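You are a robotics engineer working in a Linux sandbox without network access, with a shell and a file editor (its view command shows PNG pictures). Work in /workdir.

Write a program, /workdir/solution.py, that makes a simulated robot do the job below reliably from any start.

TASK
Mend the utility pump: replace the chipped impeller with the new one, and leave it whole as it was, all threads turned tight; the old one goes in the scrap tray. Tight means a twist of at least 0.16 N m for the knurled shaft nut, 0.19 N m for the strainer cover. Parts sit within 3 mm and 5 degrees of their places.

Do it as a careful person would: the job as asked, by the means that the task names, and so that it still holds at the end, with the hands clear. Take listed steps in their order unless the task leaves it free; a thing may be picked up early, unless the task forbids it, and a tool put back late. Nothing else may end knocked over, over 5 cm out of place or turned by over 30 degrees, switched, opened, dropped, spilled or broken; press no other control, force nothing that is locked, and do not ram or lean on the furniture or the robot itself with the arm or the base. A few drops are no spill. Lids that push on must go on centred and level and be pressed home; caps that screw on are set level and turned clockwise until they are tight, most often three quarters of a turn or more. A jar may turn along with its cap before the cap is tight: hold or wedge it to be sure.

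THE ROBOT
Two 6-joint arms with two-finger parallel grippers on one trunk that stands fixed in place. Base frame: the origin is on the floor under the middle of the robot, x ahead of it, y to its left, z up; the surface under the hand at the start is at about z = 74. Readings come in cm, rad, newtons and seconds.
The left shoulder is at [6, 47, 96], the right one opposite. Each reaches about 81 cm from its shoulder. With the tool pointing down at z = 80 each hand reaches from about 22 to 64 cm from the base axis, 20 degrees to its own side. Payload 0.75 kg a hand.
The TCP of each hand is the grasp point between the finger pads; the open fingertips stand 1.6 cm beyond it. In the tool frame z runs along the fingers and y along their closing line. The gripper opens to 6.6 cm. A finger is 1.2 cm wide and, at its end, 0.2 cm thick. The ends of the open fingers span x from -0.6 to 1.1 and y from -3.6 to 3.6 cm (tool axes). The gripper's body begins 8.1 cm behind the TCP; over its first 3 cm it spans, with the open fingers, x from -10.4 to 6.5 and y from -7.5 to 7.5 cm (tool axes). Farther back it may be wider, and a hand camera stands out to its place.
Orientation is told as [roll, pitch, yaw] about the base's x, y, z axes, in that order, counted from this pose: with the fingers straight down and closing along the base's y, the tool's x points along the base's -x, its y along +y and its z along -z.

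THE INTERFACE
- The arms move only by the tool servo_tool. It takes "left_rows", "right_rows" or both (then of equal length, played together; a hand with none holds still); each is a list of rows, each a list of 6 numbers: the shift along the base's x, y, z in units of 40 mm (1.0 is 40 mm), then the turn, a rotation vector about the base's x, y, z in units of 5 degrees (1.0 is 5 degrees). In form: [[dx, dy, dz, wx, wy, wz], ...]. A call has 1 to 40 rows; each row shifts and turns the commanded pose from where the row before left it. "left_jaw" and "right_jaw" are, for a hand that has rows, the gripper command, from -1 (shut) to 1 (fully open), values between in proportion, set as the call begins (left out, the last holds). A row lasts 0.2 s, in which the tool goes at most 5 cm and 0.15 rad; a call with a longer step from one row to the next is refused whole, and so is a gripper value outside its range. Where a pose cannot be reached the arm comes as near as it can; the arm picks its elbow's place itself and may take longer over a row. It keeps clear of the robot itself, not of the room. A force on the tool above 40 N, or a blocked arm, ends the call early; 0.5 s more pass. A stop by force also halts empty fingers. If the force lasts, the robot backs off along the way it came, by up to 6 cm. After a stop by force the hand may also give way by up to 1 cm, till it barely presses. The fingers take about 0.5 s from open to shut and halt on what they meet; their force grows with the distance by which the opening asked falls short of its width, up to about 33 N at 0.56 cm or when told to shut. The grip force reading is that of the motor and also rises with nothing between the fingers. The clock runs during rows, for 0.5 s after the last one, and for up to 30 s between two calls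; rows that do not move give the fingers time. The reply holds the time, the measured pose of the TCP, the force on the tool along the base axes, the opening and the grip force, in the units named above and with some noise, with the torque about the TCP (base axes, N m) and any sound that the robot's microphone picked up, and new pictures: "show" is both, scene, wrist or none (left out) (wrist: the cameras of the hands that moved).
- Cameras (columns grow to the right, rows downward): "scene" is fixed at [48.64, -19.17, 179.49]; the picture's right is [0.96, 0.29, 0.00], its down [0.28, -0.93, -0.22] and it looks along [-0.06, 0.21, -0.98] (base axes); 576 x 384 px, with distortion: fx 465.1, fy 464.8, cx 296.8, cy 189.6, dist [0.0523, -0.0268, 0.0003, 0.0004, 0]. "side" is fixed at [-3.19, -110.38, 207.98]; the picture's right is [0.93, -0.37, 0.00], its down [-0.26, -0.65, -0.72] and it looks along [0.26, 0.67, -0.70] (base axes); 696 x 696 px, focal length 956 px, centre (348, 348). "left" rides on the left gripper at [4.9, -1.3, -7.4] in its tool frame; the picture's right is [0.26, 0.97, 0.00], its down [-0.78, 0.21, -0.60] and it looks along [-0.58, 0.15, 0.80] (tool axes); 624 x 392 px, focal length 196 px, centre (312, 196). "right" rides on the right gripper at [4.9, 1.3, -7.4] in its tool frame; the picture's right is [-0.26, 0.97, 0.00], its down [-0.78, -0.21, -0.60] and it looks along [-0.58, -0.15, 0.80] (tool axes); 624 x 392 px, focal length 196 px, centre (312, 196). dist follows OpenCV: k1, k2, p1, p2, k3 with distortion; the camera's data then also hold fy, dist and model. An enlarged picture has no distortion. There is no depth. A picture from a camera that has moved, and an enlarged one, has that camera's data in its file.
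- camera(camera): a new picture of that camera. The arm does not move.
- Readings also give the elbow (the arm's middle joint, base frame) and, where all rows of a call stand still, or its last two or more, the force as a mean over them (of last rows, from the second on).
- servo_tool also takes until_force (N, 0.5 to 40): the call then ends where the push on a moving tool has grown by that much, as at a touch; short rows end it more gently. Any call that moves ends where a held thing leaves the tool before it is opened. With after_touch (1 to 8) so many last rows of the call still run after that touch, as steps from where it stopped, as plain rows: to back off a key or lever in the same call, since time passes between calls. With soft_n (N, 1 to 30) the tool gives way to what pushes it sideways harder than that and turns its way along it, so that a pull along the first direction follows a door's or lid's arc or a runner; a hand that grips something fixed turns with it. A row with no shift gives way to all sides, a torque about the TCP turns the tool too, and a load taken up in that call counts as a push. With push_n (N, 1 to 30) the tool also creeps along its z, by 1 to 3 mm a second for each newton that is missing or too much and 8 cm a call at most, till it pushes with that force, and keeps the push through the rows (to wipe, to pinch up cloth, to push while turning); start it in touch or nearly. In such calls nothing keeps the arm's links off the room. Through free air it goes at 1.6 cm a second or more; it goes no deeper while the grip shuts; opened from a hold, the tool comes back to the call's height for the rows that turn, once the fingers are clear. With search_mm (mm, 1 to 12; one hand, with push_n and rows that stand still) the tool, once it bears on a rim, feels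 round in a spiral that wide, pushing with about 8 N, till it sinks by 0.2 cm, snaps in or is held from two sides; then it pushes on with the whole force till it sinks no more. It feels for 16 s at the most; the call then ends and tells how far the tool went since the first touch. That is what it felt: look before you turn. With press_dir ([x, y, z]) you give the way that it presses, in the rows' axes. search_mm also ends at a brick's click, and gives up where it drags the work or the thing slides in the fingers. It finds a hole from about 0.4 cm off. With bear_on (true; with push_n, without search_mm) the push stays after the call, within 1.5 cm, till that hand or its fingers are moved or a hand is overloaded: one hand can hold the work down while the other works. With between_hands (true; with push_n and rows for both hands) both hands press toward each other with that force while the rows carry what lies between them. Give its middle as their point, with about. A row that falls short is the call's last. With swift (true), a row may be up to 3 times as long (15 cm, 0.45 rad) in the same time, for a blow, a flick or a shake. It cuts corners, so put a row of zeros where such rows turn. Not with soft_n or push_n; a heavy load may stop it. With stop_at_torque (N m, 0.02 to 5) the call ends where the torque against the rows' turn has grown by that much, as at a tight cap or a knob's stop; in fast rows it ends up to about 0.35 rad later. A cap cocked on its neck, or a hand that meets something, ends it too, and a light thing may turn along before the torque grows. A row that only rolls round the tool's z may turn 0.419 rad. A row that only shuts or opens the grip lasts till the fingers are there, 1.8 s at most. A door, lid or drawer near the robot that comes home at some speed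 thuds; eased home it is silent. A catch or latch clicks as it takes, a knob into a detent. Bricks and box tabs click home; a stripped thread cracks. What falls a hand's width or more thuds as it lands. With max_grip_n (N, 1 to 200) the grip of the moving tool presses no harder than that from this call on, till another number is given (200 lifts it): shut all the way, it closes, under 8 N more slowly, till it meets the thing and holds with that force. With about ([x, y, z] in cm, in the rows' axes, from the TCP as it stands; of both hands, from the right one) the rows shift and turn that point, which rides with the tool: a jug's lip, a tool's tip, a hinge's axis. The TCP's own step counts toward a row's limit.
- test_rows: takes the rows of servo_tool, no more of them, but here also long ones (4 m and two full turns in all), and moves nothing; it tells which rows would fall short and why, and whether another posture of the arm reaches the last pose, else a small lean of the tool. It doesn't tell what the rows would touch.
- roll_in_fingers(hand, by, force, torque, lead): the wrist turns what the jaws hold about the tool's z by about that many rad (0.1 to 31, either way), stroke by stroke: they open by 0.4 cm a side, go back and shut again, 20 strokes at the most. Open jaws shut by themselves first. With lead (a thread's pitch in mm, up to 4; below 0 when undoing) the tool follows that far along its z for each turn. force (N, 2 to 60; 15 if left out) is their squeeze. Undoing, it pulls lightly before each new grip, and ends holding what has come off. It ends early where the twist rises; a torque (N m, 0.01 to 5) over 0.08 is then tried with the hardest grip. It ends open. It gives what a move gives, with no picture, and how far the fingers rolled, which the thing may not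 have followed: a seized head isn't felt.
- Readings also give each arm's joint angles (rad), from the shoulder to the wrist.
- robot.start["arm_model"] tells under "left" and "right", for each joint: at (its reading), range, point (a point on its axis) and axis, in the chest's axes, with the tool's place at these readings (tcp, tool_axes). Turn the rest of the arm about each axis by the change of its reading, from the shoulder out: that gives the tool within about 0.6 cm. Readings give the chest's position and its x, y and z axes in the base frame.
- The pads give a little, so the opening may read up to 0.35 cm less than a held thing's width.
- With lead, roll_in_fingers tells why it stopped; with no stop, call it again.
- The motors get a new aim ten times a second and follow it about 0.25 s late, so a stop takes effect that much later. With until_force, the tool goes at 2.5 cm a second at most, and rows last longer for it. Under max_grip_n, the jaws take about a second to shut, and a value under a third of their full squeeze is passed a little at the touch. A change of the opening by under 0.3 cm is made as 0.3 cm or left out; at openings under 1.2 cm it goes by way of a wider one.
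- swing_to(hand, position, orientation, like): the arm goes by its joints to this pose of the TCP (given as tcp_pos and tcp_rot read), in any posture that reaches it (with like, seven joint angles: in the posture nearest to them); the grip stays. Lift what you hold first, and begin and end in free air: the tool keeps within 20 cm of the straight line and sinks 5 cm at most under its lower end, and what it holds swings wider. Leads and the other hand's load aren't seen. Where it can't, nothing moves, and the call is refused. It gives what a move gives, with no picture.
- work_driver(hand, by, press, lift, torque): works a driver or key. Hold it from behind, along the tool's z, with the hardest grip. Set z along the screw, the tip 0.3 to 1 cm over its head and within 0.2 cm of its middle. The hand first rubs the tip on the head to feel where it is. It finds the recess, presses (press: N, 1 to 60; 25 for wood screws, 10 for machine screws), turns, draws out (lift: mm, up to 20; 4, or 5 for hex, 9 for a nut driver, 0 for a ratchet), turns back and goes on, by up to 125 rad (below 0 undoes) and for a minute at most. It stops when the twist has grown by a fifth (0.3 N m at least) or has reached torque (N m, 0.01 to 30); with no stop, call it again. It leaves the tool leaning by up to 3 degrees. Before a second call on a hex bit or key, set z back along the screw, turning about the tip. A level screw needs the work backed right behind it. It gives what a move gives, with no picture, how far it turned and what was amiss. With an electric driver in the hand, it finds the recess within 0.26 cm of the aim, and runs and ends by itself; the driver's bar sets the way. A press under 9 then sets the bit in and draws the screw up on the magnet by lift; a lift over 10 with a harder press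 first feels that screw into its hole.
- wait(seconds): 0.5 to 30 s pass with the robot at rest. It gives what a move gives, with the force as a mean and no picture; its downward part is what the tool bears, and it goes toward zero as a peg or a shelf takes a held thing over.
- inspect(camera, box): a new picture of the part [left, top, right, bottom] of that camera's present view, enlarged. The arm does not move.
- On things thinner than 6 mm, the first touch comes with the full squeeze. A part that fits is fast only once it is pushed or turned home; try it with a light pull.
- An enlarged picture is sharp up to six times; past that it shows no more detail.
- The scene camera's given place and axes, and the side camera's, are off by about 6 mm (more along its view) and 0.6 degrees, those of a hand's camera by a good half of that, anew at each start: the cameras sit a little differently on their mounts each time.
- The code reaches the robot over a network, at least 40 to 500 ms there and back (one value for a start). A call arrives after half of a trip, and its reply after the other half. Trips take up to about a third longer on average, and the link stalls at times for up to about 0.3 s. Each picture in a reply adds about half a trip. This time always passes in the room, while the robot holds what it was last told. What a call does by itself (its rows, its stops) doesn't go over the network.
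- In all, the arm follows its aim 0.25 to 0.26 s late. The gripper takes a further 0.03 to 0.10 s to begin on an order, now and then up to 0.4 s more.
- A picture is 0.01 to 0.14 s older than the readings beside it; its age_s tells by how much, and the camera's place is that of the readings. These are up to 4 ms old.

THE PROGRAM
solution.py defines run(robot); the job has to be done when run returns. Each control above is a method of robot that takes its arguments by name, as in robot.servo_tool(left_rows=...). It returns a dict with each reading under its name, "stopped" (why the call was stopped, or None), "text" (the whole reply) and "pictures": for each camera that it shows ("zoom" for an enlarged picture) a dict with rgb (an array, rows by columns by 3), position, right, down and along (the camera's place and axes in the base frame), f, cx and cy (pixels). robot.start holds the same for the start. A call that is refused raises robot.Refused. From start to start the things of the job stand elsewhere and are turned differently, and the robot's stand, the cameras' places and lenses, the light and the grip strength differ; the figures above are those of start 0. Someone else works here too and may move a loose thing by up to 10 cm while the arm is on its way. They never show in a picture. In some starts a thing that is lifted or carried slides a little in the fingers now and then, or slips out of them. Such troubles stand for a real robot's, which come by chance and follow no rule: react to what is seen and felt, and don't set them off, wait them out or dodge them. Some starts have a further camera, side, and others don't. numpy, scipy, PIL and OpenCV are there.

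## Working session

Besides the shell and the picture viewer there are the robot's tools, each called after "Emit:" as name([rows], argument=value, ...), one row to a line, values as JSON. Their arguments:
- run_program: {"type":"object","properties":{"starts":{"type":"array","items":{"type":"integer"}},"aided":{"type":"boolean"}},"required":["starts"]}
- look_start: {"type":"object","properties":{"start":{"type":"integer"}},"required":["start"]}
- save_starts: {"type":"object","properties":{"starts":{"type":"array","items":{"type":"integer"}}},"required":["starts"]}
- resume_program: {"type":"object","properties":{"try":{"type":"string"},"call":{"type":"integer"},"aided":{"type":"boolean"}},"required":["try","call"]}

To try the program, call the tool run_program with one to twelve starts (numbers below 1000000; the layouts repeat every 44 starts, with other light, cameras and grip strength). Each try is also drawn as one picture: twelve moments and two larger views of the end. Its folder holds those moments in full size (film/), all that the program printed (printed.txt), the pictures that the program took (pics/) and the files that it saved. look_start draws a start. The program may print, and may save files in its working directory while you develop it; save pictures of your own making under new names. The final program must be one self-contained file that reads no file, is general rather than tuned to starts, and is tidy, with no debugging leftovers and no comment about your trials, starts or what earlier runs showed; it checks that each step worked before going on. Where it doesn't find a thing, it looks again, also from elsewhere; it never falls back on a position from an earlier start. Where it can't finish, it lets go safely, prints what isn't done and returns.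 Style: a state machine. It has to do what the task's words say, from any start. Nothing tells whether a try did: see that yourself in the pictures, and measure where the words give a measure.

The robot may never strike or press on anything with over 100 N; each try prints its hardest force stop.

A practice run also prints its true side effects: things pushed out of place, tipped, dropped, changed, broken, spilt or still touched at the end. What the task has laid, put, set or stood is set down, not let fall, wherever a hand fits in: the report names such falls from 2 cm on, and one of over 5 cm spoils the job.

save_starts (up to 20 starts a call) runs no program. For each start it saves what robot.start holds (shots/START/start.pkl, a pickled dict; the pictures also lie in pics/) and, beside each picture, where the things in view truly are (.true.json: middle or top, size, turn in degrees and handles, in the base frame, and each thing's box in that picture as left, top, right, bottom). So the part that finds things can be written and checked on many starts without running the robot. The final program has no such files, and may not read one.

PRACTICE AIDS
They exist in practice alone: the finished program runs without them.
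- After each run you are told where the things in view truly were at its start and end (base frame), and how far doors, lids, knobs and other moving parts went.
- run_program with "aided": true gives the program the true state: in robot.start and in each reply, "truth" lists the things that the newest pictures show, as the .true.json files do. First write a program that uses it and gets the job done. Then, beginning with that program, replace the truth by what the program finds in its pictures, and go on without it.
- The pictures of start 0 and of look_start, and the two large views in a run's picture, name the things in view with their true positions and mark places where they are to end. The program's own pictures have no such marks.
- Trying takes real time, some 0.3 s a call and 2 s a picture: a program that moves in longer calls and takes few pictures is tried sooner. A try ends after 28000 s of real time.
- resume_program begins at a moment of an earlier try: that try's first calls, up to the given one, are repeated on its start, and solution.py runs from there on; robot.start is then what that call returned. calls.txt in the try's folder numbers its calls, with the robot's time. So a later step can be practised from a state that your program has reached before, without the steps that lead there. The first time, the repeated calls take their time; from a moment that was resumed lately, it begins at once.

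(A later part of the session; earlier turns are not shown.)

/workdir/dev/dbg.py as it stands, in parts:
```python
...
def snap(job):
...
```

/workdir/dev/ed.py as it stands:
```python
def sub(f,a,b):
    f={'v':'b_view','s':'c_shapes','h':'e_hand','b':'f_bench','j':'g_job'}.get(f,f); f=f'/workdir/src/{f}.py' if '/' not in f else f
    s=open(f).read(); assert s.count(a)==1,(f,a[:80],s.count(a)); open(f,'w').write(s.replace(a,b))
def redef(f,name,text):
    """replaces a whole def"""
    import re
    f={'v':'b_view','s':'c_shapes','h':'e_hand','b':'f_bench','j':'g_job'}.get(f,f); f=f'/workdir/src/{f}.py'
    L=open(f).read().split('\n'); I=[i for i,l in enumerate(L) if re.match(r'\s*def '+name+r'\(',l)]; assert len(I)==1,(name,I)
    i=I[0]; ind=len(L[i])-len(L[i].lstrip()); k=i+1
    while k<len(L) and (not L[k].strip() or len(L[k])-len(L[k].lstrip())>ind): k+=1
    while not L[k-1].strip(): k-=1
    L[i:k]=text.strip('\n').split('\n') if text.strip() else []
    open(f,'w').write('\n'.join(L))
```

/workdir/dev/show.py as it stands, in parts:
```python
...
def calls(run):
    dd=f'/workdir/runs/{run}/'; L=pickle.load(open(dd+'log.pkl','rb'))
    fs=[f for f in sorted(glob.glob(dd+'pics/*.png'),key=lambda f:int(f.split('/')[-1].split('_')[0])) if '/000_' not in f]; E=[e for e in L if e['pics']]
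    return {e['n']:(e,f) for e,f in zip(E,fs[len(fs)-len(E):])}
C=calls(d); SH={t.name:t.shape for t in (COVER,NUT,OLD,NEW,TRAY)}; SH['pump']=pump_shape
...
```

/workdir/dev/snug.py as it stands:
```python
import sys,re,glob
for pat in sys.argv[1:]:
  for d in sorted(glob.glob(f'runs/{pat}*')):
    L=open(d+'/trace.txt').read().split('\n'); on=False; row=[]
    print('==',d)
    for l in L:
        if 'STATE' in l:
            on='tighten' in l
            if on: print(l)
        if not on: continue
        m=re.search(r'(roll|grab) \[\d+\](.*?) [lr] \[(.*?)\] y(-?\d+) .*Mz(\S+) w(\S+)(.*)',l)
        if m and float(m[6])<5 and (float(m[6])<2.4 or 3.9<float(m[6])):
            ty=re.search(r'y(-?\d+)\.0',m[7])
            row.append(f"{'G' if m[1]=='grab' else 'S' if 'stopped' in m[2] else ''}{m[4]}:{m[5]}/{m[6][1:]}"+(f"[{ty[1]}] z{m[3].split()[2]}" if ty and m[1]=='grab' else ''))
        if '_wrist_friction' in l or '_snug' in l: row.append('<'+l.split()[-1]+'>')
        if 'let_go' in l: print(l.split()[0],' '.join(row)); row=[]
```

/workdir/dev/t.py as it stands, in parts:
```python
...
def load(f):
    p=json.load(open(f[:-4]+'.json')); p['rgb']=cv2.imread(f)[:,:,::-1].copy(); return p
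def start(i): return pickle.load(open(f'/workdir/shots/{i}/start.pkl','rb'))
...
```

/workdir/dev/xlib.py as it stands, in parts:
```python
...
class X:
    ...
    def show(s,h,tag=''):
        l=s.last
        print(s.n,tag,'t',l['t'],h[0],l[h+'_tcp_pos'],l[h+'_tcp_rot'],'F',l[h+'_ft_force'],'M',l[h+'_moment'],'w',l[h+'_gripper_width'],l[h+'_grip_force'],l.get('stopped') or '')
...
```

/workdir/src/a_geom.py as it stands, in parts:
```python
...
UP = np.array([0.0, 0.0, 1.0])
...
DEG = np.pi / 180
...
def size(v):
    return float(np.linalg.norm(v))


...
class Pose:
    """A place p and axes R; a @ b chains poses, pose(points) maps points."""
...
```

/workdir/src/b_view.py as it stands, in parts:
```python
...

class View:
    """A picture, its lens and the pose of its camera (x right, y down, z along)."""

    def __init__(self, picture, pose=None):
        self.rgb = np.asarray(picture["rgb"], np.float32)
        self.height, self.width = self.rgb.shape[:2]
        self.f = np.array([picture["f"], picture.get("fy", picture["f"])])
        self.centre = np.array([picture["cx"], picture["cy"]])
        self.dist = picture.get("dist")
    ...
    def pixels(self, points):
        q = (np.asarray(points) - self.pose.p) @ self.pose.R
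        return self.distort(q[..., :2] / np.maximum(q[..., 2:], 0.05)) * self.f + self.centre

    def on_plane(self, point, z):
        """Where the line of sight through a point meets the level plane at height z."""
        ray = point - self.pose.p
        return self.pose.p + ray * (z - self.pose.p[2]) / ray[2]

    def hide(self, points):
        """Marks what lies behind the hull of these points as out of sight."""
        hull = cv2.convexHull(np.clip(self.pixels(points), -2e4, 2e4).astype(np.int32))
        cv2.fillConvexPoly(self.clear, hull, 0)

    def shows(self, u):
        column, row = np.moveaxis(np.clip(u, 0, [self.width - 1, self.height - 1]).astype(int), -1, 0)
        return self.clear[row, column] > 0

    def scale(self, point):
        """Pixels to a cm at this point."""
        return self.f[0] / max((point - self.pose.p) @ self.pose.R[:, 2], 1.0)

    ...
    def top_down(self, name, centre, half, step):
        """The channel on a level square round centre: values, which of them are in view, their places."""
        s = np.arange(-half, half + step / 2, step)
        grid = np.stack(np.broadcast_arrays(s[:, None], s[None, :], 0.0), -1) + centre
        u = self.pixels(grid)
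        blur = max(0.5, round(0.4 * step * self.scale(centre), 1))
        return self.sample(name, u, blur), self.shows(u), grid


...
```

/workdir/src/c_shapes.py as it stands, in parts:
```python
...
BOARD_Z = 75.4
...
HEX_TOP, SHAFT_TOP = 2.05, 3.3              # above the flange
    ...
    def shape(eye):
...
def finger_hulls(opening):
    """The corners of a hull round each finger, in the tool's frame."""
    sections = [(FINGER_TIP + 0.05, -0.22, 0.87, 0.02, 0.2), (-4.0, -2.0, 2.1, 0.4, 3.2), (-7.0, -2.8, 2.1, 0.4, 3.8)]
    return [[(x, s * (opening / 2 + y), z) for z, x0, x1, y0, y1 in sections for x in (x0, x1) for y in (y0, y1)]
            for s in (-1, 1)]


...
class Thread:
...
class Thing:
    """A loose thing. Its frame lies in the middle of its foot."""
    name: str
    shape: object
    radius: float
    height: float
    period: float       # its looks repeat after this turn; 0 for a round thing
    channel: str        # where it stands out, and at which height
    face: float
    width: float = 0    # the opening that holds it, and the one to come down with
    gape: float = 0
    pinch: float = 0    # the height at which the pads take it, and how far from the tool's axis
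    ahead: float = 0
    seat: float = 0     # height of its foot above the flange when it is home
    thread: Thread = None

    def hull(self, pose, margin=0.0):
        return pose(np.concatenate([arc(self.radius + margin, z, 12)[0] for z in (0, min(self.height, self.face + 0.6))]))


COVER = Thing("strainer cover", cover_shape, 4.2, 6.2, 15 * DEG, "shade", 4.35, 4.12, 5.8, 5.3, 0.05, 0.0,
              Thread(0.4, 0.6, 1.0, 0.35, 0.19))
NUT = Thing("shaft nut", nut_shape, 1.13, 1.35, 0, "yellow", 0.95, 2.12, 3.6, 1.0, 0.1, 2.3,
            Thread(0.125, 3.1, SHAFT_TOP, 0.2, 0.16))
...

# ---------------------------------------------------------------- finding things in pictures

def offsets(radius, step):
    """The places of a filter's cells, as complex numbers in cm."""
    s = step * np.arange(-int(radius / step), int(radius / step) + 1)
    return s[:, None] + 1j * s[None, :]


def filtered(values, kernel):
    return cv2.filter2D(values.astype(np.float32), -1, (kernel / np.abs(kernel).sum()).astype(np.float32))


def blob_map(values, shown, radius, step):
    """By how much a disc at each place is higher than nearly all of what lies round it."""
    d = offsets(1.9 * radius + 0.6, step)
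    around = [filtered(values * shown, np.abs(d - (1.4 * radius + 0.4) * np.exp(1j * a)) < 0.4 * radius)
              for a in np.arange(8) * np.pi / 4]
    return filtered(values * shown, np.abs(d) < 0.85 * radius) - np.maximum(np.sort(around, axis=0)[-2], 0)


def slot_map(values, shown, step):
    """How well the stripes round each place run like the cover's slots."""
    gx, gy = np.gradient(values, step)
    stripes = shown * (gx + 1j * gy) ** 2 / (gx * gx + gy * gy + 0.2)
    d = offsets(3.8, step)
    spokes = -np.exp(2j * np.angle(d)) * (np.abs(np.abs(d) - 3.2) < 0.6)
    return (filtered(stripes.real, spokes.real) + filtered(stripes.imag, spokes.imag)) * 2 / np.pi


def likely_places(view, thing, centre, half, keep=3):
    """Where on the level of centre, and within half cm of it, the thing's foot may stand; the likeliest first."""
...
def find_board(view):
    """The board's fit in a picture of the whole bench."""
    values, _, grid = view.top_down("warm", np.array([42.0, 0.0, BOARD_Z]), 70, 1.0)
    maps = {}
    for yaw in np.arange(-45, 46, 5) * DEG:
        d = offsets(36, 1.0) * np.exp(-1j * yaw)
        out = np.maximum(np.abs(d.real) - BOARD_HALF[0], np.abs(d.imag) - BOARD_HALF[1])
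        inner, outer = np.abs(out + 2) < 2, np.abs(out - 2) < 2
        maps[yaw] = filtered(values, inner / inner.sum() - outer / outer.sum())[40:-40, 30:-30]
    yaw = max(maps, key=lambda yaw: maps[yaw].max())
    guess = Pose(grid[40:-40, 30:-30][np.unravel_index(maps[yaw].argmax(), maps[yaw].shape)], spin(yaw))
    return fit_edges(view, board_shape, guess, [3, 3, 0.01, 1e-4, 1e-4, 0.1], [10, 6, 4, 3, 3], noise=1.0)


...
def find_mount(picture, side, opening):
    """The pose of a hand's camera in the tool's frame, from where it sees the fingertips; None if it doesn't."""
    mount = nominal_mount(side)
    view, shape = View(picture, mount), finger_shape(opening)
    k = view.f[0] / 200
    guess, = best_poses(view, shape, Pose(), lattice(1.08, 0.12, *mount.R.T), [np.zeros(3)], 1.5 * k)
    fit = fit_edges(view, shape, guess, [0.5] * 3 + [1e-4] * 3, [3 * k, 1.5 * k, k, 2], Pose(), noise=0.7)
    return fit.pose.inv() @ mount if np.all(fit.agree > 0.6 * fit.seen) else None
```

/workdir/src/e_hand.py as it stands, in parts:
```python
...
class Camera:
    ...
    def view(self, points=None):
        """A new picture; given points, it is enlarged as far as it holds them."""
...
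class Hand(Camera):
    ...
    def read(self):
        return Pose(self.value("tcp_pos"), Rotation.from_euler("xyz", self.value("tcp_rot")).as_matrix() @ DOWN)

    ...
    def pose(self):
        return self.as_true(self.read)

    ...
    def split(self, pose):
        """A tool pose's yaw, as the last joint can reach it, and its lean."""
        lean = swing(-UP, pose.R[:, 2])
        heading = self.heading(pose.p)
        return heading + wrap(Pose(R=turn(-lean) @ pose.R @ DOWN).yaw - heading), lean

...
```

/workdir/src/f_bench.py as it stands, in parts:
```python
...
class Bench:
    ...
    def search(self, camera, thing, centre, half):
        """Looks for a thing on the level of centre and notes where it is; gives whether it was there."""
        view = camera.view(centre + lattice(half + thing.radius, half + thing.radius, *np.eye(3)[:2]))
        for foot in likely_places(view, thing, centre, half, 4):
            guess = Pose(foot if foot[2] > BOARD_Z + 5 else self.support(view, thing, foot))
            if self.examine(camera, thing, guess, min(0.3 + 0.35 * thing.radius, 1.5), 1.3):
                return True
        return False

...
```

```bash
cd /workdir && python3 - <<'E'
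import sys; sys.path.insert(0,'dev')
from ed import *
sub('s','[0.5] * 3 + [1e-4] * 3, [3 * k, 1.5 * k, k, 2], Pose(), noise=0.7)','[0.4] * 3 + [0.35 * DEG] * 3, [4 * k, 3 * k, 1.5 * k, k, 2], Pose(), mount.p, 0.7)')
E
cat > dev/shares.py <<'E'
import sys,re,glob,collections,numpy as np
for d in sorted(sum((glob.glob(f'runs/{p}*') for p in sys.argv[1:]),[])):
    S=collections.OrderedDict(); st=''
    for l in open(d+'/trace.txt'):
        if 'STATE' in l: st=l.split('STATE ')[1].split(' real')[0]
        m=re.search(r'fit_(thing|pump) (\w*).* sh(\S+)',l)
        if m: S.setdefault(m[2][:4] or 'pump',[]).append(float(m[3]))
    print(d[5:],' | '.join(f"{k} {np.median(v):.2f} "+','.join('%d'%(100*x) for x in sorted(v)[:4]) for k,v in S.items()))
E
python3 dev/shares.py 030 031
cat > dev/a21.py <<'E'
import sys
sys.argv=['x','031_start14']; __name__='x'
exec(open('/workdir/dev/show.py').read())
def ring_map(values,shown,step,floor):
    gx,gy=np.gradient(values,step,axis=(0,1))
    stripes=shown*((gx+1j*gy)**2).sum(-1)/((gx*gx+gy*gy).sum(-1)+floor)
    d=offsets(1.3,step); out=[]
    for r in (1.09,0.47):
        k=np.exp(2j*np.angle(d))*(np.abs(np.abs(d)-r)<0.12)
        out.append((filtered(stripes.real,k.real)+filtered(stripes.imag,k.imag))*2/np.pi)
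    return out
rng=np.random.default_rng(0)
for run in sorted(glob.glob('/workdir/runs/03*')):
  run=run.split('/')[-1]; C=calls(run); res=[]
  sn=pickle.load(open(f'/workdir/runs/{run}/snap.pkl','rb'))
  board=[dict((k[1],v) for k,v in s['job'][1])['board'] for st,s in sn.values()][-1]
  if board[0]!='P': continue
  for n,(e,f) in C.items():
    T={t['name']:t for t in e['r'].get('truth',[])}
    if 'knurled shaft nut' not in T or 'vpose' not in e or e.get('load')=='shaft nut': continue
    c=np.array(T['knurled shaft nut']['centre'])
    if c[2]>76.3: continue
    t0=[t for t in pickle.load(open(f'/workdir/runs/{run}/start.pkl','rb'))['truth'] if 'board' in t['name']][0]['centre']
    c=np.array([*(c+board[1]-t0)[:2],BOARD_Z])
    v=View(load(f),Pose(*e['vpose']))
    if 'tool' in e:
        for hull in finger_hulls(e['r'][e['side']+'_gripper_width']): v.hide(Pose(*e['tool'])(hull))
    if not v.shows(v.pixels(NUT.hull(Pose(c),0.3))).all() or v.scale(c)>25 or v.scale(c)<4: continue
    centre=c+[*rng.uniform(-8,8,2),0]
    old=likely_places(v,NUT,centre,14,4); ro=next((i for i,p in enumerate(old) if size(p-c)<1.5),'-')
    vals,shown,grid=v.top_down('colour',centre+UP*1.35,15,0.1); o=[]
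    for floor in (0.05,0.2,):
        a,b=ring_map(vals,shown,0.1,floor); sc=np.minimum(a,b)*0.5+(a+b)*0.25
        near=np.linalg.norm((grid-c)[...,:2],axis=-1)<1.5
        o.append('%.2f/%.2f'%(sc[near].max(),sc[~near].max()))
    res.append(f"{n}:s{v.scale(c):.0f} r{ro} "+' '.join(o))
  print(run,' | '.join(res[:9]))
E
python3 dev/a21.py
```

```text
030_start1 stra 0.95 92,94,94,94 | new 0.79 73,74,75,76 | scra 0.85 35,72,85,88 | pump 0.88 76,80,80,81 | shaf 0.78 70,71,72,74 | chip 0.67 33,38,39,40
030_start12 stra 0.94 87,91,92,92 | new 0.84 73,75,76,77 | scra 0.89 83,84,93,93 | pump 0.87 80,81,82,83 | shaf 0.83 15,66,68,68 | chip 0.74 67,68,69,73
030_start13 stra 0.92 87,88,89,90 | new 0.73 28,69,70,70 | scra 0.84 71,82,87,95 | pump 0.88 80,81,82,82 | shaf 0.75 61,63,69,70 | chip 0.72 64,68,69,71
030_start7 stra 0.94 88,90,91,91 | new 0.86 83,83,83,84 | scra 0.79 76,77,81,92 | pump 0.89 78,80,81,81 | shaf 0.79 70,72,74,74 | chip 0.72 65,66,68,68
031_start11 stra 0.93 86,89,90,90 | new 0.81 19,26,30,30 | scra 0.80 56,78,78,83 | pump 0.85 80,80,80,81 | shaf 0.75 65,69,70,71 | chip 0.68 37,39,40,44
031_start14 
031_start16 stra 0.95 89,91,91,92 | new 0.86 80,82,83,85 | scra 0.83 74,79,87,100 | pump 0.89 77,78,79,80 | shaf 0.79 62,64,69,72 | chip 0.72 67,69,71,71
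031_start2 stra 0.93 81,84,88,89 | new 0.82 71,74,75,76 | scra 0.79 74,79,79,97 | pump 0.85 79,79,80,80 | shaf 0.75 64,66,66,68 | chip 0.73 65,65,66,71
031_start5 stra 0.95 93,94,95,95 | new 0.81 20,22,27,27 | scra 0.74 65,66,67,71 | pump 0.88 81,82,82,83 | shaf 0.14 8,9,9,9 | chip 0.71 66,70,70,70
031_start8 stra 0.93 91,91,92,92 | new 0.85 80,80,80,82 | scra 0.83 66,79,87,94 | pump 0.90 81,82,82,82 | shaf 0.78 72,72,73,74 | chip 0.72 64,67,69,71
030_start1 318:s10 r0 0.76/0.45 0.74/0.37 | 319:s11 r0 0.78/0.53 0.77/0.35
030_start12 334:s10 r0 0.67/0.51 0.65/0.46 | 335:s15 r0 0.74/0.55 0.72/0.52 | 343:s10 r0 0.81/0.34 0.78/0.27 | 344:s14 r0 0.75/0.35 0.73/0.31 | 347:s10 r0 0.68/0.34 0.66/0.29 | 348:s15 r0 0.72/0.31 0.69/0.29
030_start13 205:s4 r1 0.35/0.48 0.30/0.38 | 206:s4 r0 0.40/0.49 0.36/0.41 | 328:s10 r0 0.73/0.44 0.71/0.40 | 329:s12 r0 0.75/0.39 0.72/0.37
030_start7 298:s10 r0 0.90/0.40 0.87/0.31 | 299:s15 r0 0.84/0.32 0.82/0.29
031_start11 193:s4 r1 0.40/0.54 0.27/0.41 | 194:s4 r1 0.55/0.46 0.41/0.42 | 323:s10 r0 0.65/0.33 0.60/0.28 | 324:s12 r0 0.65/0.31 0.60/0.30
031_start14 
031_start16 215:s4 r- 0.71/0.53 0.57/0.48 | 216:s4 r- 0.70/0.53 0.55/0.47 | 339:s10 r0 0.78/0.37 0.77/0.32 | 340:s12 r0 0.74/0.43 0.73/0.32
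031_start2 191:s4 r1 0.78/0.71 0.67/0.61 | 192:s4 r1 0.79/0.58 0.68/0.52 | 306:s10 r0 0.79/0.37 0.78/0.33 | 307:s12 r0 0.84/0.38 0.81/0.36
031_start5 271:s6 r- 0.01/0.51 0.01/0.46 | 272:s6 r- 0.02/0.51 0.01/0.46 | 330:s10 r- 0.91/0.34 0.83/0.30 | 331:s11 r- 0.91/0.31 0.86/0.28 | 337:s10 r0 0.83/0.35 0.77/0.30 | 340:s10 r- 0.91/0.35 0.85/0.28 | 341:s11 r- 0.89/0.34 0.84/0.28 | 347:s10 r- 0.89/0.32 0.84/0.28 | 348:s11 r- 0.89/0.29 0.83/0.26
031_start8 209:s4 r- 0.65/0.56 0.50/0.51 | 210:s4 r- 0.67/0.58 0.50/0.51 | 330:s10 r0 0.87/0.34 0.84/0.31 | 331:s15 r1 0.85/0.34 0.83/0.32
```

```bash
cd /workdir && cat > dev/low.py <<'E'
import sys,re,glob
for d in sorted(sum((glob.glob(f'runs/{p}*') for p in sys.argv[1:]),[])):
    st=''; out=[]
    for l in open(d+'/trace.txt'):
        if 'STATE' in l: st=l.split('STATE ')[1].split(' real')[0]
        m=re.search(r'fit_(thing|pump) (\w*).* sh(\S+)',l)
        if m and float(m[3])<0.6: out.append(f"{st}:{l.split()[0]} {m[2][:4]} {m[3]}")
    print(d[5:],' | '.join(out[:14]))
E
python3 dev/low.py 030 031; sed -n 1,32p runs/031_start5/trace.txt | cut -c1-170 | grep -v " go "
```

```text
030_start1 survey:18 scra 0.35 | fetch old:220 chip 0.40 | fetch old:220 chip 0.39 | fetch old:220 chip 0.38 | fetch old:220 chip 0.33
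030_start12 fetch nut:340 shaf 0.15
030_start13 survey:15 new 0.28
030_start7 
031_start11 survey:15 new 0.33 | survey:16 new 0.19 | survey:18 new 0.30 | survey:20 new 0.34 | survey:21 new 0.32 | survey:22 new 0.30 | survey:23 new 0.26 | scrap old:226 scra 0.57 | scrap old:239 chip 0.40 | scrap old:239 chip 0.44 | scrap old:239 chip 0.37 | scrap old:239 chip 0.39
031_start14 
031_start16 
031_start2 
031_start5 survey:15 new 0.22 | survey:16 new 0.34 | survey:18 new 0.29 | survey:19 new 0.20 | survey:21 new 0.33 | survey:22 new 0.32 | survey:23 new 0.27 | survey:24 new 0.27 | fetch nut:332 shaf 0.15 | fetch nut:333 shaf 0.09 | fetch nut:334 shaf 0.24 | fetch nut:335 shaf 0.11 | fetch nut:342 shaf 0.11 | fetch nut:343 shaf 0.14
031_start8 
0 t0 STATE survey real 0
3 t6     find_board [40.76 17.87 75.4 ] y0 t0.0 [48 49 50 50] sh0.98
5 t8     find_mount [ 5.15 -1.26 -7.64]
6 t8     fit_board [22 50 50 44] d[ 1.21  4.73 -1.09] [3.  1.4 3.3] err[0.2 0.2 0.1]
9 t14     find_mount [ 5.07  1.25 -7.24]
10 t14     fit_board [15  0 37 50] d[ 0.61  0.93 -0.86] [-2.5 -3.   4.7] err[1.3 1.2 0.3]
13 t18     fit_thing strainer cover [42.99 18.19 86.63] y0 t0.7 [139  33] sh0.98 | [43.5, 20.0, 90.3] [87.2, 93.4] y-90.0 t0
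15 t18     fit_thing new impeller [48.4  17.99 74.88] y27 t0.2 [ 5  4  6  5  1  2 10  5  7] sh0.22 | [36.0, 7.5, 76.9] [76.2, 77.5] y-90.0 t0
16 t18     fit_thing new impeller [36.95 18.05 75.56] y17 t0.4 [ 7  7  4  2 14  5 18  7  6] sh0.34 | [36.0, 7.5, 76.9] [76.2, 77.5] y-90.0 t0
18 t18     fit_thing new impeller [64.19 37.59 73.61] y-1 t0.2 [ 4  2  1  4  3  3 19 12 11] sh0.29 | [36.0, 7.5, 76.9] [76.2, 77.5] y-90.0 t0
19 t18     fit_thing new impeller [48.22 18.28 75.07] y24 t1.0 [5 1 7 2 0 4 8 9 5] sh0.20 | [36.0, 7.5, 76.9] [76.2, 77.5] y-90.0 t0
21 t18     fit_thing new impeller [77.6  26.26 73.51] y17 t0.8 [ 4  4  3  7  7  2 15 12 14] sh0.33 | [36.0, 7.5, 76.9] [76.2, 77.5] y-90.0 t0
22 t18     fit_thing new impeller [73.18  9.51 74.28] y21 t0.8 [ 2  3  5  3  7  5 20 10 10] sh0.32 | [36.0, 7.5, 76.9] [76.2, 77.5] y-90.0 t0
23 t18     fit_thing new impeller [78.16 10.05 73.97] y-5 t0.3 [ 5  4  3  6  0  0 12  2 23] sh0.27 | [36.0, 7.5, 76.9] [76.2, 77.5] y-90.0 t0
24 t18     fit_thing new impeller [84.51  4.82 74.17] y-13 t1.0 [ 0  5  8  0  1  2 12 12 16] sh0.27 | [36.0, 7.5, 76.9] [76.2, 77.5] y-90.0 t0
26 t18     fit_thing new impeller [36.09  7.33 76.15] y-0 t0.5 [14 14 14 14 14 14 32 29 29] sh0.85 | [36.0, 7.5, 76.9] [76.2, 77.5] y-90.0 t0
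30 t18     fit_thing scrap tray [ 54.06 -23.7   72.67] y34 t0.5 [18 18  9 18] sh0.79 | [54.1, -21.5, 74.4] None y-56.0 tNone
30 t18 STATE unscrew cover real 30
33 t32     fit_board [ 0 36 18 49] d[ 0.28 -0.08 -0.05] [ 0.2 -0.7  0.1] err[0.4 0.2 0.2]
35 t34    level [2]  l [43.02 18.64 95.47] y-195 [0.3 0.6] F[11. -8.  1.] Mz0.15 w5.81 
36 t34     fit_thing strainer cover [42.79 17.9  87.15] y0 t0.1 [113  27] sh0.94 | [43.5, 20.0, 90.3] [87.2, 93.4] y-90.0 t0
36 t34     fit_pump [42.87 17.91 87.22] y0 t0.0 [36 16] sh0.81 [0.01 0.01 0.03]
37 t34     fit_thing strainer cover [42.8  17.91 87.13] y0 t0.0 [113  28] sh0.95 | [43.5, 20.0, 90.3] [87.2, 93.4] y-90.0 t0
37 t34     fit_pump [42.88 17.91 87.21] y0 t0.0 [37 16] sh0.83 [0.01 0.01 0.03]
```

```bash
cd /workdir && python3 dev/show.py 031_start5 14 25 && cp m.png m1.png && python3 dev/show.py 031_start11 14 226 239 && cp m.png m2.png && python3 dev/show.py 030_start1 220 && python3 -c "
import cv2,numpy as np
a,b,c=[cv2.imread(f) for f in ('m1.png','m2.png','m.png')]
c=cv2.resize(c,(624,a.shape[0])); cv2.imwrite('m.png',np.vstack([np.hstack([a,c]),b]))"; sed -n '/STATE scrap old/,/STATE fetch new/p' runs/031_start11/trace.txt | cut -c1-200
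```

```text
220 t357 STATE scrap old real 366
221 t360    go [1]  r [38.05 -7.2  84.3 ] y121 [14.  14.8] F[-0. -0. -6.] Mz0.07 w5.47 | [37.5, -5.8, 83.1] [82.1, 84.1] y-118.0 t5
222 t360    go [1]  r [38.32 -6.91 85.5 ] y121 [14.1 14.9] F[-1. -0. -7.] Mz0.08 w5.47 | [37.7, -5.5, 84.3] [83.3, 85.3] y-117.0 t5
223 t365    go [1]  r [ 34.84 -37.15  88.74] y19 [  7.2 -18.5] F[ 7.  3. -2.] Mz0.08 w5.47 | [34.2, -35.4, 87.0] [86.2, 87.9] y139.0 t2
224 t368    go [1]  r [ 62.91 -27.72  88.09] y19 [  7.2 -17.9] F[-15.  -5.  -1.] Mz-0.02 w5.47 | [62.2, -26.0, 86.4] [85.6, 87.2] y139.0 t3
226 t368     fit_thing scrap tray [ 65.67 -26.76  74.25] y-4 t0.0 [ 0  9  0 15] sh0.57 | [66.1, -24.7, 74.4] None y-95.0 tNone
227 t372    go [1]  r [ 34.79 -37.45  88.05] y19 [  7.  -18.4] F[ 9.  1. -2.] Mz0.06 w5.47 | [34.2, -35.7, 86.3] [85.5, 87.2] y139.0 t2
228 t374    go [1]  r [ 30.21 -46.61 104.22] y1 [1. 1.] F[-1.  0. -6.] Mz0.01 w5.47 | [29.1, -44.6, 102.9] [100.9, 104.9] y119.0 t21
230 t374     fit_thing scrap tray [ 66.79 -26.65  73.91] y-5 t0.8 [18 18  8 18] sh0.78 | [66.1, -24.7, 74.4] None y-95.0 tNone
231 t377    go [1]  r [ 34.79 -37.44  88.54] y18 [  7.4 -18.8] F[2. 2. 4.] Mz-0.02 w5.47 | [34.2, -35.7, 86.8] [86.0, 87.7] y139.0 t3
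232 t380    go [1]  r [ 62.8  -27.52  87.67] y19 [  7.1 -17.6] F[-16.  -5.  -1.] Mz0.09 w5.47 | [62.1, -25.8, 86.0] [85.1, 86.8] y140.0 t2
234 t380     fit_thing scrap tray [ 67.12 -26.89  74.34] y-4 t1.1 [ 0  8 12 18] sh0.83 | [66.1, -24.7, 74.4] None y-95.0 tNone
235 t382    go [1]  r [ 66.92 -26.43  84.98] y19 [  7.  -17.6] F[-20.  -6.   0.] Mz0.04 w5.47 | [66.2, -24.7, 83.3] [82.5, 84.1] y140.0 t3
236 t383    go [1]  r [ 67.27 -26.38  82.94] y19 [  7.3 -18.4] F[4. 2. 4.] Mz0.03 w5.47 | [66.6, -24.6, 81.3] [80.4, 82.1] y139.0 t3
237 t383     fit_thing scrap tray [ 66.76 -26.74  74.38] y-4 t1.2 [ 3 10  0 14] sh0.93 | [66.1, -24.7, 74.4] None y-95.0 tNone
238 t384    go [1]  r [ 67.03 -26.51  80.45] y19 [  7.1 -18.5] F[3. 1. 3.] Mz0.02 w5.47 | [66.3, -24.8, 78.8] [77.9, 79.6] y139.0 t2
239 t384     fit_thing chipped impeller [ 66.83 -26.48  78.51] y-128 t2.3 [ 5  9  1 13 12 10 32 17 21] sh0.62 | [66.3, -24.8, 78.7] [77.9, 79.6] y139.0 t2
239 t384     fit_thing chipped impeller [ 66.83 -26.54  78.17] y-121 t11.1 [ 6  4  4  3  4  6 25  8 20] sh0.40 | [66.3, -24.8, 78.7] [77.9, 79.6] y139.0 t2
239 t384     fit_thing chipped impeller [ 66.98 -26.48  78.47] y-125 t8.1 [ 4  4  1 11  5  5 27 18 11] sh0.44 | [66.3, -24.8, 78.7] [77.9, 79.6] y139.0 t2
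239 t384     fit_thing chipped impeller [ 67.69 -26.21  78.45] y-148 t26.3 [ 5  6  3  7  5  4 19 11 16] sh0.37 | [66.3, -24.8, 78.7] [77.9, 79.6] y139.0 t2
239 t384     fit_thing chipped impeller [ 67.33 -26.33  78.48] y-132 t22.5 [ 9  4  2  1  7 14 17 17  5] sh0.39 | [66.3, -24.8, 78.7] [77.9, 79.6] y139.0 t2
240 t394    level [1]  r [ 66.77 -27.07  79.87] y17 [  4.5 -18. ] F[-17.  -7.   2.] Mz0.09 w5.47 | [66.1, -25.4, 78.2] [77.5, 78.9] y137.0 t1
252 t407    lower [12] 0.05 r [ 67.38 -26.5   76.77] y17 [  4.9 -19.6] F[6. 3. 7.] Mz0.02 w5.47 | [66.7, -24.8, 75.1] [74.4, 75.8] y137.0 t0
253 t410    let_go [1]  r [ 66.23 -26.77  78.5 ] y17 [  3.9 -16.5] F[ 5.  2. -6.] Mz0.03 w6.59 
254 t411    go [1]  r [ 65.7  -26.74  83.22] y18 [  3.9 -13.7] F[ 1.  1. -5.] Mz-0.09 w6.59 
255 t412    go [1]  r [ 65.84 -26.74  84.82] y18 [  4.  -13.6] F[ 2.  3. -5.] Mz-0.12 w6.59 
256 t414    go [1]  r [ 63.99 -27.44  89.3 ] y18 [  4.2 -14.4] F[20.  8. -0.] Mz-0.04 w6.59 
257 t414     fit_thing scrap tray [ 66.34 -27.07  73.99] y-5 t1.7 [18 18 11 16] sh0.84 | [65.5, -25.1, 74.4] None y-95.0 tNone
258 t414     fit_thing chipped impeller [ 66.58 -27.27  74.79] y-134 t1.5 [ 1 14  6 14 14  4 46 29 30] sh0.77 | [66.1, -25.2, 75.1] [74.4, 75.7] y136.0 t0
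259 t417    go [1]  r [ 35.16 -37.55  97.45] y18 [0.9 0.8] F[7. 4. 1.] Mz-0.06 w6.59 
260 t418    go [1]  r [ 34.82 -37.69  96.3 ] y18 [0.9 0.6] F[6. 1. 2.] Mz0.01 w6.59 
260 t418 STATE fetch new real 425
```

View /workdir/m.png

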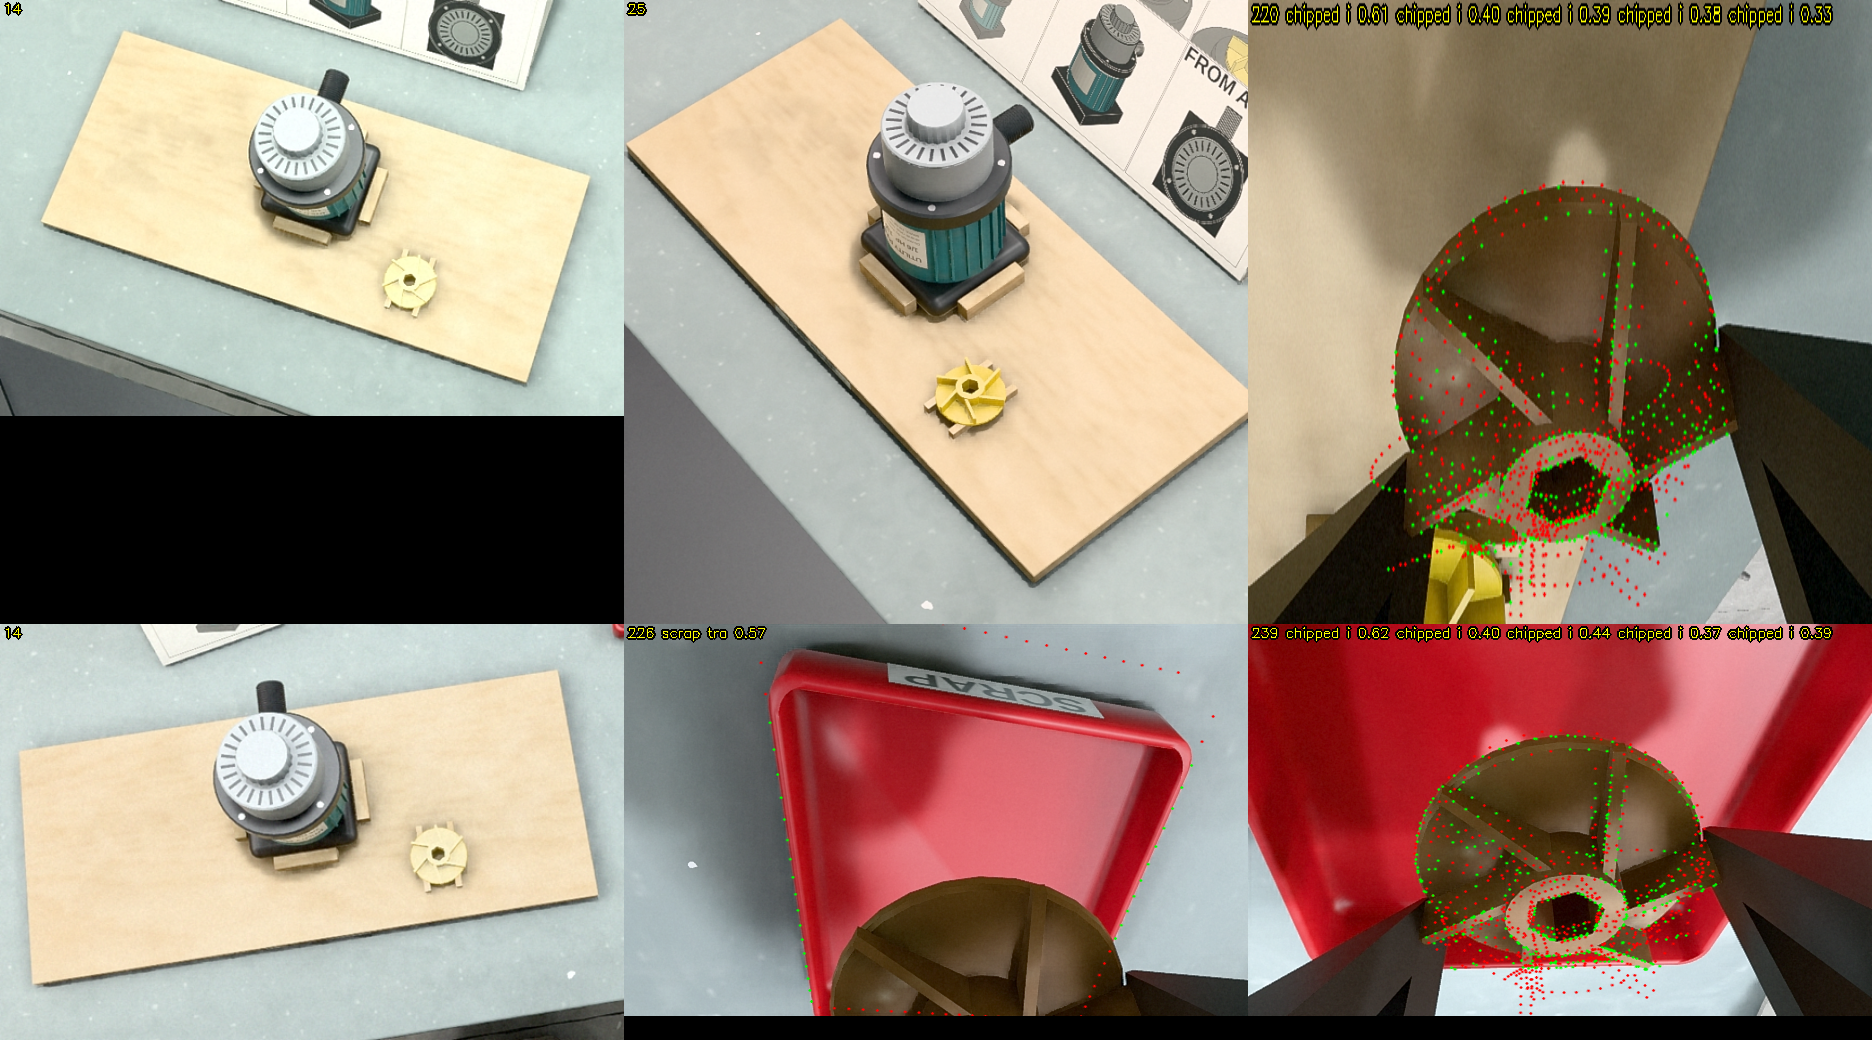

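```bash
cd /workdir && python3 - <<'E'
import sys; sys.path.insert(0,'dev')
from ed import *
redef('s','blob_map','''def blob_map(view, thing, centre, half, step):
    """By how much a disc at each place is higher in the thing's channel than nearly all of what lies round it."""
    values, shown, _ = view.top_down(thing.channel, centre + UP * thing.face, half, step)
    radius = thing.radius
    d = offsets(1.9 * radius + 0.6, step)
    around = [filtered(values * shown, np.abs(d - (1.4 * radius + 0.4) * np.exp(1j * a)) < 0.4 * radius)
              for a in np.arange(8) * np.pi / 4]
    return filtered(values * shown, np.abs(d) < 0.85 * radius) - np.maximum(np.sort(around, axis=0)[-2], 0)
''')
redef('s','slot_map','''def ring_map(view, thing, centre, half, step):
    """How well the edges round each place run like the thing's rings."""
    scores = []
    for radius, width, z, way in thing.rings:
        values, shown, _ = view.top_down("colour", centre + UP * z, half, step)
        gx, gy = np.gradient(values, step, axis=(0, 1))
        stripes = shown * ((gx + 1j * gy) ** 2).mean(-1) / ((gx * gx + gy * gy).mean(-1) + 0.06)
        d = offsets(radius + width, step)
        ring = way * np.exp(2j * np.angle(d)) * (np.abs(np.abs(d) - radius) < width)
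        scores.append((filtered(stripes.real, ring.real) + filtered(stripes.imag, ring.imag)) * 2 / np.pi)
    return (np.min(scores, axis=0) + np.mean(scores, axis=0)) / 2
''')
redef('s','likely_places','''def likely_places(view, thing, centre, half):
    """Where on the level of centre, and within half cm of it, the thing's foot may stand; the likeliest first."""
    places = []
    cues = [(ring_map, 0.12, 0.2)] * bool(thing.rings) + [(blob_map, max(0.2, thing.radius / 8), 0.04)] * bool(thing.channel)
    for cue, step, least in cues:
        score = cue(view, thing, centre, half + thing.radius, step)
        grid = level_grid(centre, half + thing.radius, step)
        score[np.abs(grid - centre).max(-1) > half] = 0
        for _ in range(3):
            if score.max() > least:
                peak = grid[np.unravel_index(score.argmax(), score.shape)]
                score[np.linalg.norm(grid - peak, axis=-1) < 1.5 * thing.radius] = 0
                places += [peak] * all(size(peak - place) > 0.5 for place in places)
    return places
''')
sub('v','''        s = np.arange(-half, half + step / 2, step)
        grid = np.stack(np.broadcast_arrays(s[:, None], s[None, :], 0.0), -1) + centre
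        u = self.pixels(grid)
''','''        u = self.pixels(level_grid(centre, half, step))
''')
sub('v','''self.shows(u), grid''','self.shows(u)')
sub('v','''values, which of them are in view, their places."""''','''its values, and which of them are in view."""''')
sub('v','''class View:''','''def level_grid(centre, half, step):
    s = np.arange(-half, half + step / 2, step)
    return np.stack(np.broadcast_arrays(s[:, None], s[None, :], 0.0), -1) + centre


class View:''')
sub('s','values, shown, _ = view.top_down(thing','values, shown = view.top_down(thing')
sub('s','values, shown, _ = view.top_down("colour','values, shown = view.top_down("colour')
sub('s','''    values, _, grid = view.top_down("warm", np.array([42.0, 0.0, BOARD_Z]), 70, 1.0)
''','''    bench = np.array([42.0, 0.0, BOARD_Z]), 70, 1.0
    values, grid = view.top_down("warm", *bench)[0], level_grid(*bench)
''')
sub('s','''    channel: str        # where it stands out, and at which height
    face: float
''','''    rings: tuple        # radius, half width, height and way (1 round, -1 spokewise) of the edges that give it away
    channel: str        # where its colour stands out, and at which height
    face: float
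''')
s=open('src/c_shapes.py').read()
a=s.index('COVER = Thing('); b=s.index('\n\n\n# ---------------------------------------------------------------- finding')
s=s[:a]+'''IMPELLER_RINGS = (2.7, 0.16, 0.33, 1), (0.66, 0.14, 1.48, 1)
COVER = Thing("strainer cover", cover_shape, 4.2, 6.2, 15 * DEG, ((3.2, 0.6, 4.35, -1),), None, 4.35,
              4.12, 5.8, 5.3, 0.05, 0.0, Thread(0.4, 0.6, 1.0, 0.35, 0.19))
NUT = Thing("shaft nut", nut_shape, 1.13, 1.35, 0, ((1.09, 0.13, 1.35, 1), (0.47, 0.13, 1.35, 1)), "yellow", 0.95,
            2.12, 3.6, 1.0, 0.1, 2.3, Thread(0.125, 3.1, SHAFT_TOP, 0.2, 0.16))
OLD = Thing("chipped impeller", impeller_shape, 2.85, 1.3, 60 * DEG, IMPELLER_RINGS, "red", 0.7, 5.48, 6.6, 0.95, 0.3, 1.0)
NEW = Thing("new impeller", impeller_shape, 2.85, 1.3, 60 * DEG, IMPELLER_RINGS, "yellow", 0.7, 5.48, 6.6, 0.95, 0.3, 1.0)
TRAY = Thing("scrap tray", tray_shape, 6.5, 2.6, 90 * DEG, (), "red", 1.5)'''+s[b:]
open('src/c_shapes.py','w').write(s)
sub('b','likely_places(view, thing, centre, half, 4)','likely_places(view, thing, centre, half)')
E
cat > dev/a21.py <<'E'
import sys,collections
pats=sys.argv[1:]
sys.argv=['x','031_start14']; __name__='x'
exec(open('/workdir/dev/show.py').read())
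rng=np.random.default_rng(0); R=collections.defaultdict(list); tt=[]
for run in sorted(sum((glob.glob(f'/workdir/runs/{p}*') for p in pats),[])):
  run=run.split('/')[-1]; C=calls(run)
  sn=pickle.load(open(f'/workdir/runs/{run}/snap.pkl','rb'))
  board=[dict((k[1],v) for k,v in s['job'][1])['board'] for st,s in sn.values()][-1]
  if board[0]!='P': continue
  t0=[t for t in pickle.load(open(f'/workdir/runs/{run}/start.pkl','rb'))['truth'] if 'board' in t['name']][0]['centre']
  for n,(e,f) in C.items():
   if e.get('fits') or 'vpose' not in e or e['k']['camera']=='side': continue
   T={t['name']:t for t in e['r'].get('truth',[])}; v=None
   for thing,name in ((NUT,'knurled shaft nut'),(NEW,'new impeller'),(OLD,'chipped impeller'),(COVER,'strainer cover')):
    if name not in T or e.get('load')==thing.name or 'centre' not in T[name]: continue
    c=np.array(T[name]['centre']); z=c[2]-thing.height/2
    if z>76.5: continue
    c=np.array([*(c+board[1]-t0)[:2],z])
    if v is None:
      v=View(load(f),Pose(*e['vpose']))
      if 'tool' in e:
        for hull in finger_hulls(e['r'][e['side']+'_gripper_width']): v.hide(Pose(*e['tool'])(hull))
    if not v.shows(v.pixels(thing.hull(Pose(c),0.3))).all() or v.scale(c)>25 or v.scale(c)<3.5: continue
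    if thing is NUT and v.scale(c)<7 and run=='031_start5': continue
    centre=np.array([*(c[:2]+rng.uniform(-8,8,2)),BOARD_Z]); t=time.time()
    P=likely_places(v,thing,centre,14); tt.append(time.time()-t)
    tol=1.5+0.1*size(c-v.pose.p)*(e['side']!='scene')
    r=next((i for i,p in enumerate(P) if size(v.on_plane(p,z)-c)<tol),'-')
    R[thing.name,e['side']=='scene'].append((r,run[4:],n,round(v.scale(c))))
for k,v in R.items(): print(k,collections.Counter(x[0] for x in v),[x for x in v if x[0]=='-'][:14])
print(np.mean(tt))
E
python3 dev/a21.py 030 031
```

```text
('new impeller', True) Counter({0: 59}) []
('new impeller', False) Counter({0: 92, 1: 17}) []
('shaft nut', False) Counter({0: 59, 1: 1}) []
('chipped impeller', False) Counter({0: 24}) []
('strainer cover', False) Counter({0: 46, '-': 6, 1: 1}) [('-', 'start13', 205, 4), ('-', 'start13', 206, 4), ('-', 'start16', 215, 4), ('-', 'start16', 216, 4), ('-', 'start8', 209, 4), ('-', 'start8', 210, 4)]
('shaft nut', True) Counter({0: 7}) []
('strainer cover', True) Counter({0: 7}) []
0.04236353377937149
```

```bash
cd /workdir && sed -n '/STATE scrap old/,/STATE fetch new/p' runs/031_start5/trace.txt | cut -c1-200 | grep -v " go "; grep -A12 "STATE park nut" runs/031_start5/trace.txt | grep -E "free_spot|lower" | cut -c1-200; python3 dev/snug.py 031 | grep -E "==|<" | cut -c1-330
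```

```text
225 t339 STATE scrap old real 346
231 t348     fit_thing scrap tray [ 51.55 -24.78  74.29] y34 t2.1 [ 0 14  0 10] sh0.65 | [54.1, -21.5, 74.4] None y-56.0 tNone
235 t353     fit_thing scrap tray [ 54.06 -23.7   72.68] y34 t0.6 [18 18  9 18] sh0.79 | [54.1, -21.5, 74.4] None y-56.0 tNone
239 t358     fit_thing scrap tray [ 51.66 -24.72  74.27] y34 t1.9 [ 0 15  0 10] sh0.66 | [54.1, -21.5, 74.4] None y-56.0 tNone
241 t360     fit_thing scrap tray [ 51.14 -24.87  74.24] y35 t2.4 [ 0 15  0  9] sh0.67 | [54.1, -21.5, 74.4] None y-56.0 tNone
241 t360 STATE fetch old real 366
242 t360     fit_thing chipped impeller [ 51.65 -24.43  81.09] y-61 t1.6 [10  4 14 11  6  8 31 26 30] sh0.71 | [52.4, -22.7, 81.5] [80.7, 82.4] y148.0 t3
242 t360    _well_held [0] True  
242 t360 STATE scrap old real 368
248 t367     fit_thing scrap tray [ 53.59 -23.47  74.07] y34 t2.1 [ 0 18 11  7] sh0.78 | [54.1, -21.5, 74.4] None y-56.0 tNone
251 t370     fit_thing scrap tray [ 53.22 -23.49  74.2 ] y35 t2.9 [ 0 14  6 12] sh0.91 | [54.1, -21.5, 74.4] None y-56.0 tNone
253 t372     fit_thing chipped impeller [ 53.45 -23.43  79.01] y-61 t1.7 [11  7 14 12  8  3 29 25 28] sh0.70 | [54.2, -21.8, 79.5] [78.6, 80.3] y148.0 t3
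254 t373    level [1]  r [ 53.56 -23.45  80.71] y27 [  5.  -12.8] F[-2. -2.  3.] Mz0.09 w5.5 | [54.1, -21.8, 79.3] [78.5, 80.1] y148.0 t2
263 t383    lower [9] 0.06 r [ 53.36 -23.38  76.55] y27 [  4.9 -13.1] F[-7. -5.  8.] Mz0.02 w5.48 | [54.0, -21.8, 75.1] [74.4, 75.8] y147.0 t0
264 t386    let_go [1]  r [ 52.69 -23.68  79.44] y27 [  4.3 -11.2] F[ 4.  2. -6.] Mz-0.02 w6.58 
266 t387     fit_thing scrap tray [ 53.06 -23.34  74.01] y33 t4.4 [16  8  8 18] sh0.71 | [53.8, -21.1, 74.4] None y-56.0 tNone
267 t387     fit_thing chipped impeller [ 52.7  -23.82  74.61] y-63 t2.5 [14 10 14 14  3  0 53 29 30] sh0.82 | [53.7, -21.6, 75.1] [74.4, 75.7] y147.0 t0
268 t390 STATE fetch new real 394
143 t228    free_spot [0] ([32.68 39.84 75.4 ], -3.14)  
158 t247    lower [9] -0.12 l [32.51 39.9  77.3 ] y-16 [0.  1.2] F[-12.   2.  18.] Mz-0.18 w2.09 | [33.1, 42.0, 76.0] [75.4, 76.6] y164.0 t0
== runs/031_start11
455 <0.12> G108:0.14/.16[-27] z91.61 107:0.39/.16 104:0.38/.16 <True>
531 <0.14> G108:0.03/.14[11] z93.65 107:0.39/.14 105:0.42/.14 102:0.45/.14 <True>
== runs/031_start14
== runs/031_start16
459 <0.13> G106:0.06/.12[173] z91.42 104:0.18/.12 102:0.27/.1 100:0.32/.1 98:0.37/.12 96:0.44/.12 <True>
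541 <0.11> G106:-0.04/.17[10] z93.45 105:0.36/.17 102:0.37/.17 100:0.41/.17 <True>
== runs/031_start2
431 <0.14> G99:0.0/.12[174] z91.66 97:0.36/.12 95:0.42/.12 93:0.49/.12 <True>
508 <0.09> G98:-0.03/.14[14] z93.59 96:0.31/.14 94:0.34/.14 92:0.39/.14 <True>
== runs/031_start5
== runs/031_start8
453 <0.10> G105:0.02/.13[172] z91.36 104:0.16/.11 102:0.25/.11 100:0.31/.1 98:0.41/.1 <True>
531 <0.11> G105:0.08/.19[12] z93.55 103:0.31/.19 101:0.33/.19 99:0.41/.19 97:0.43/.19 <True>
```

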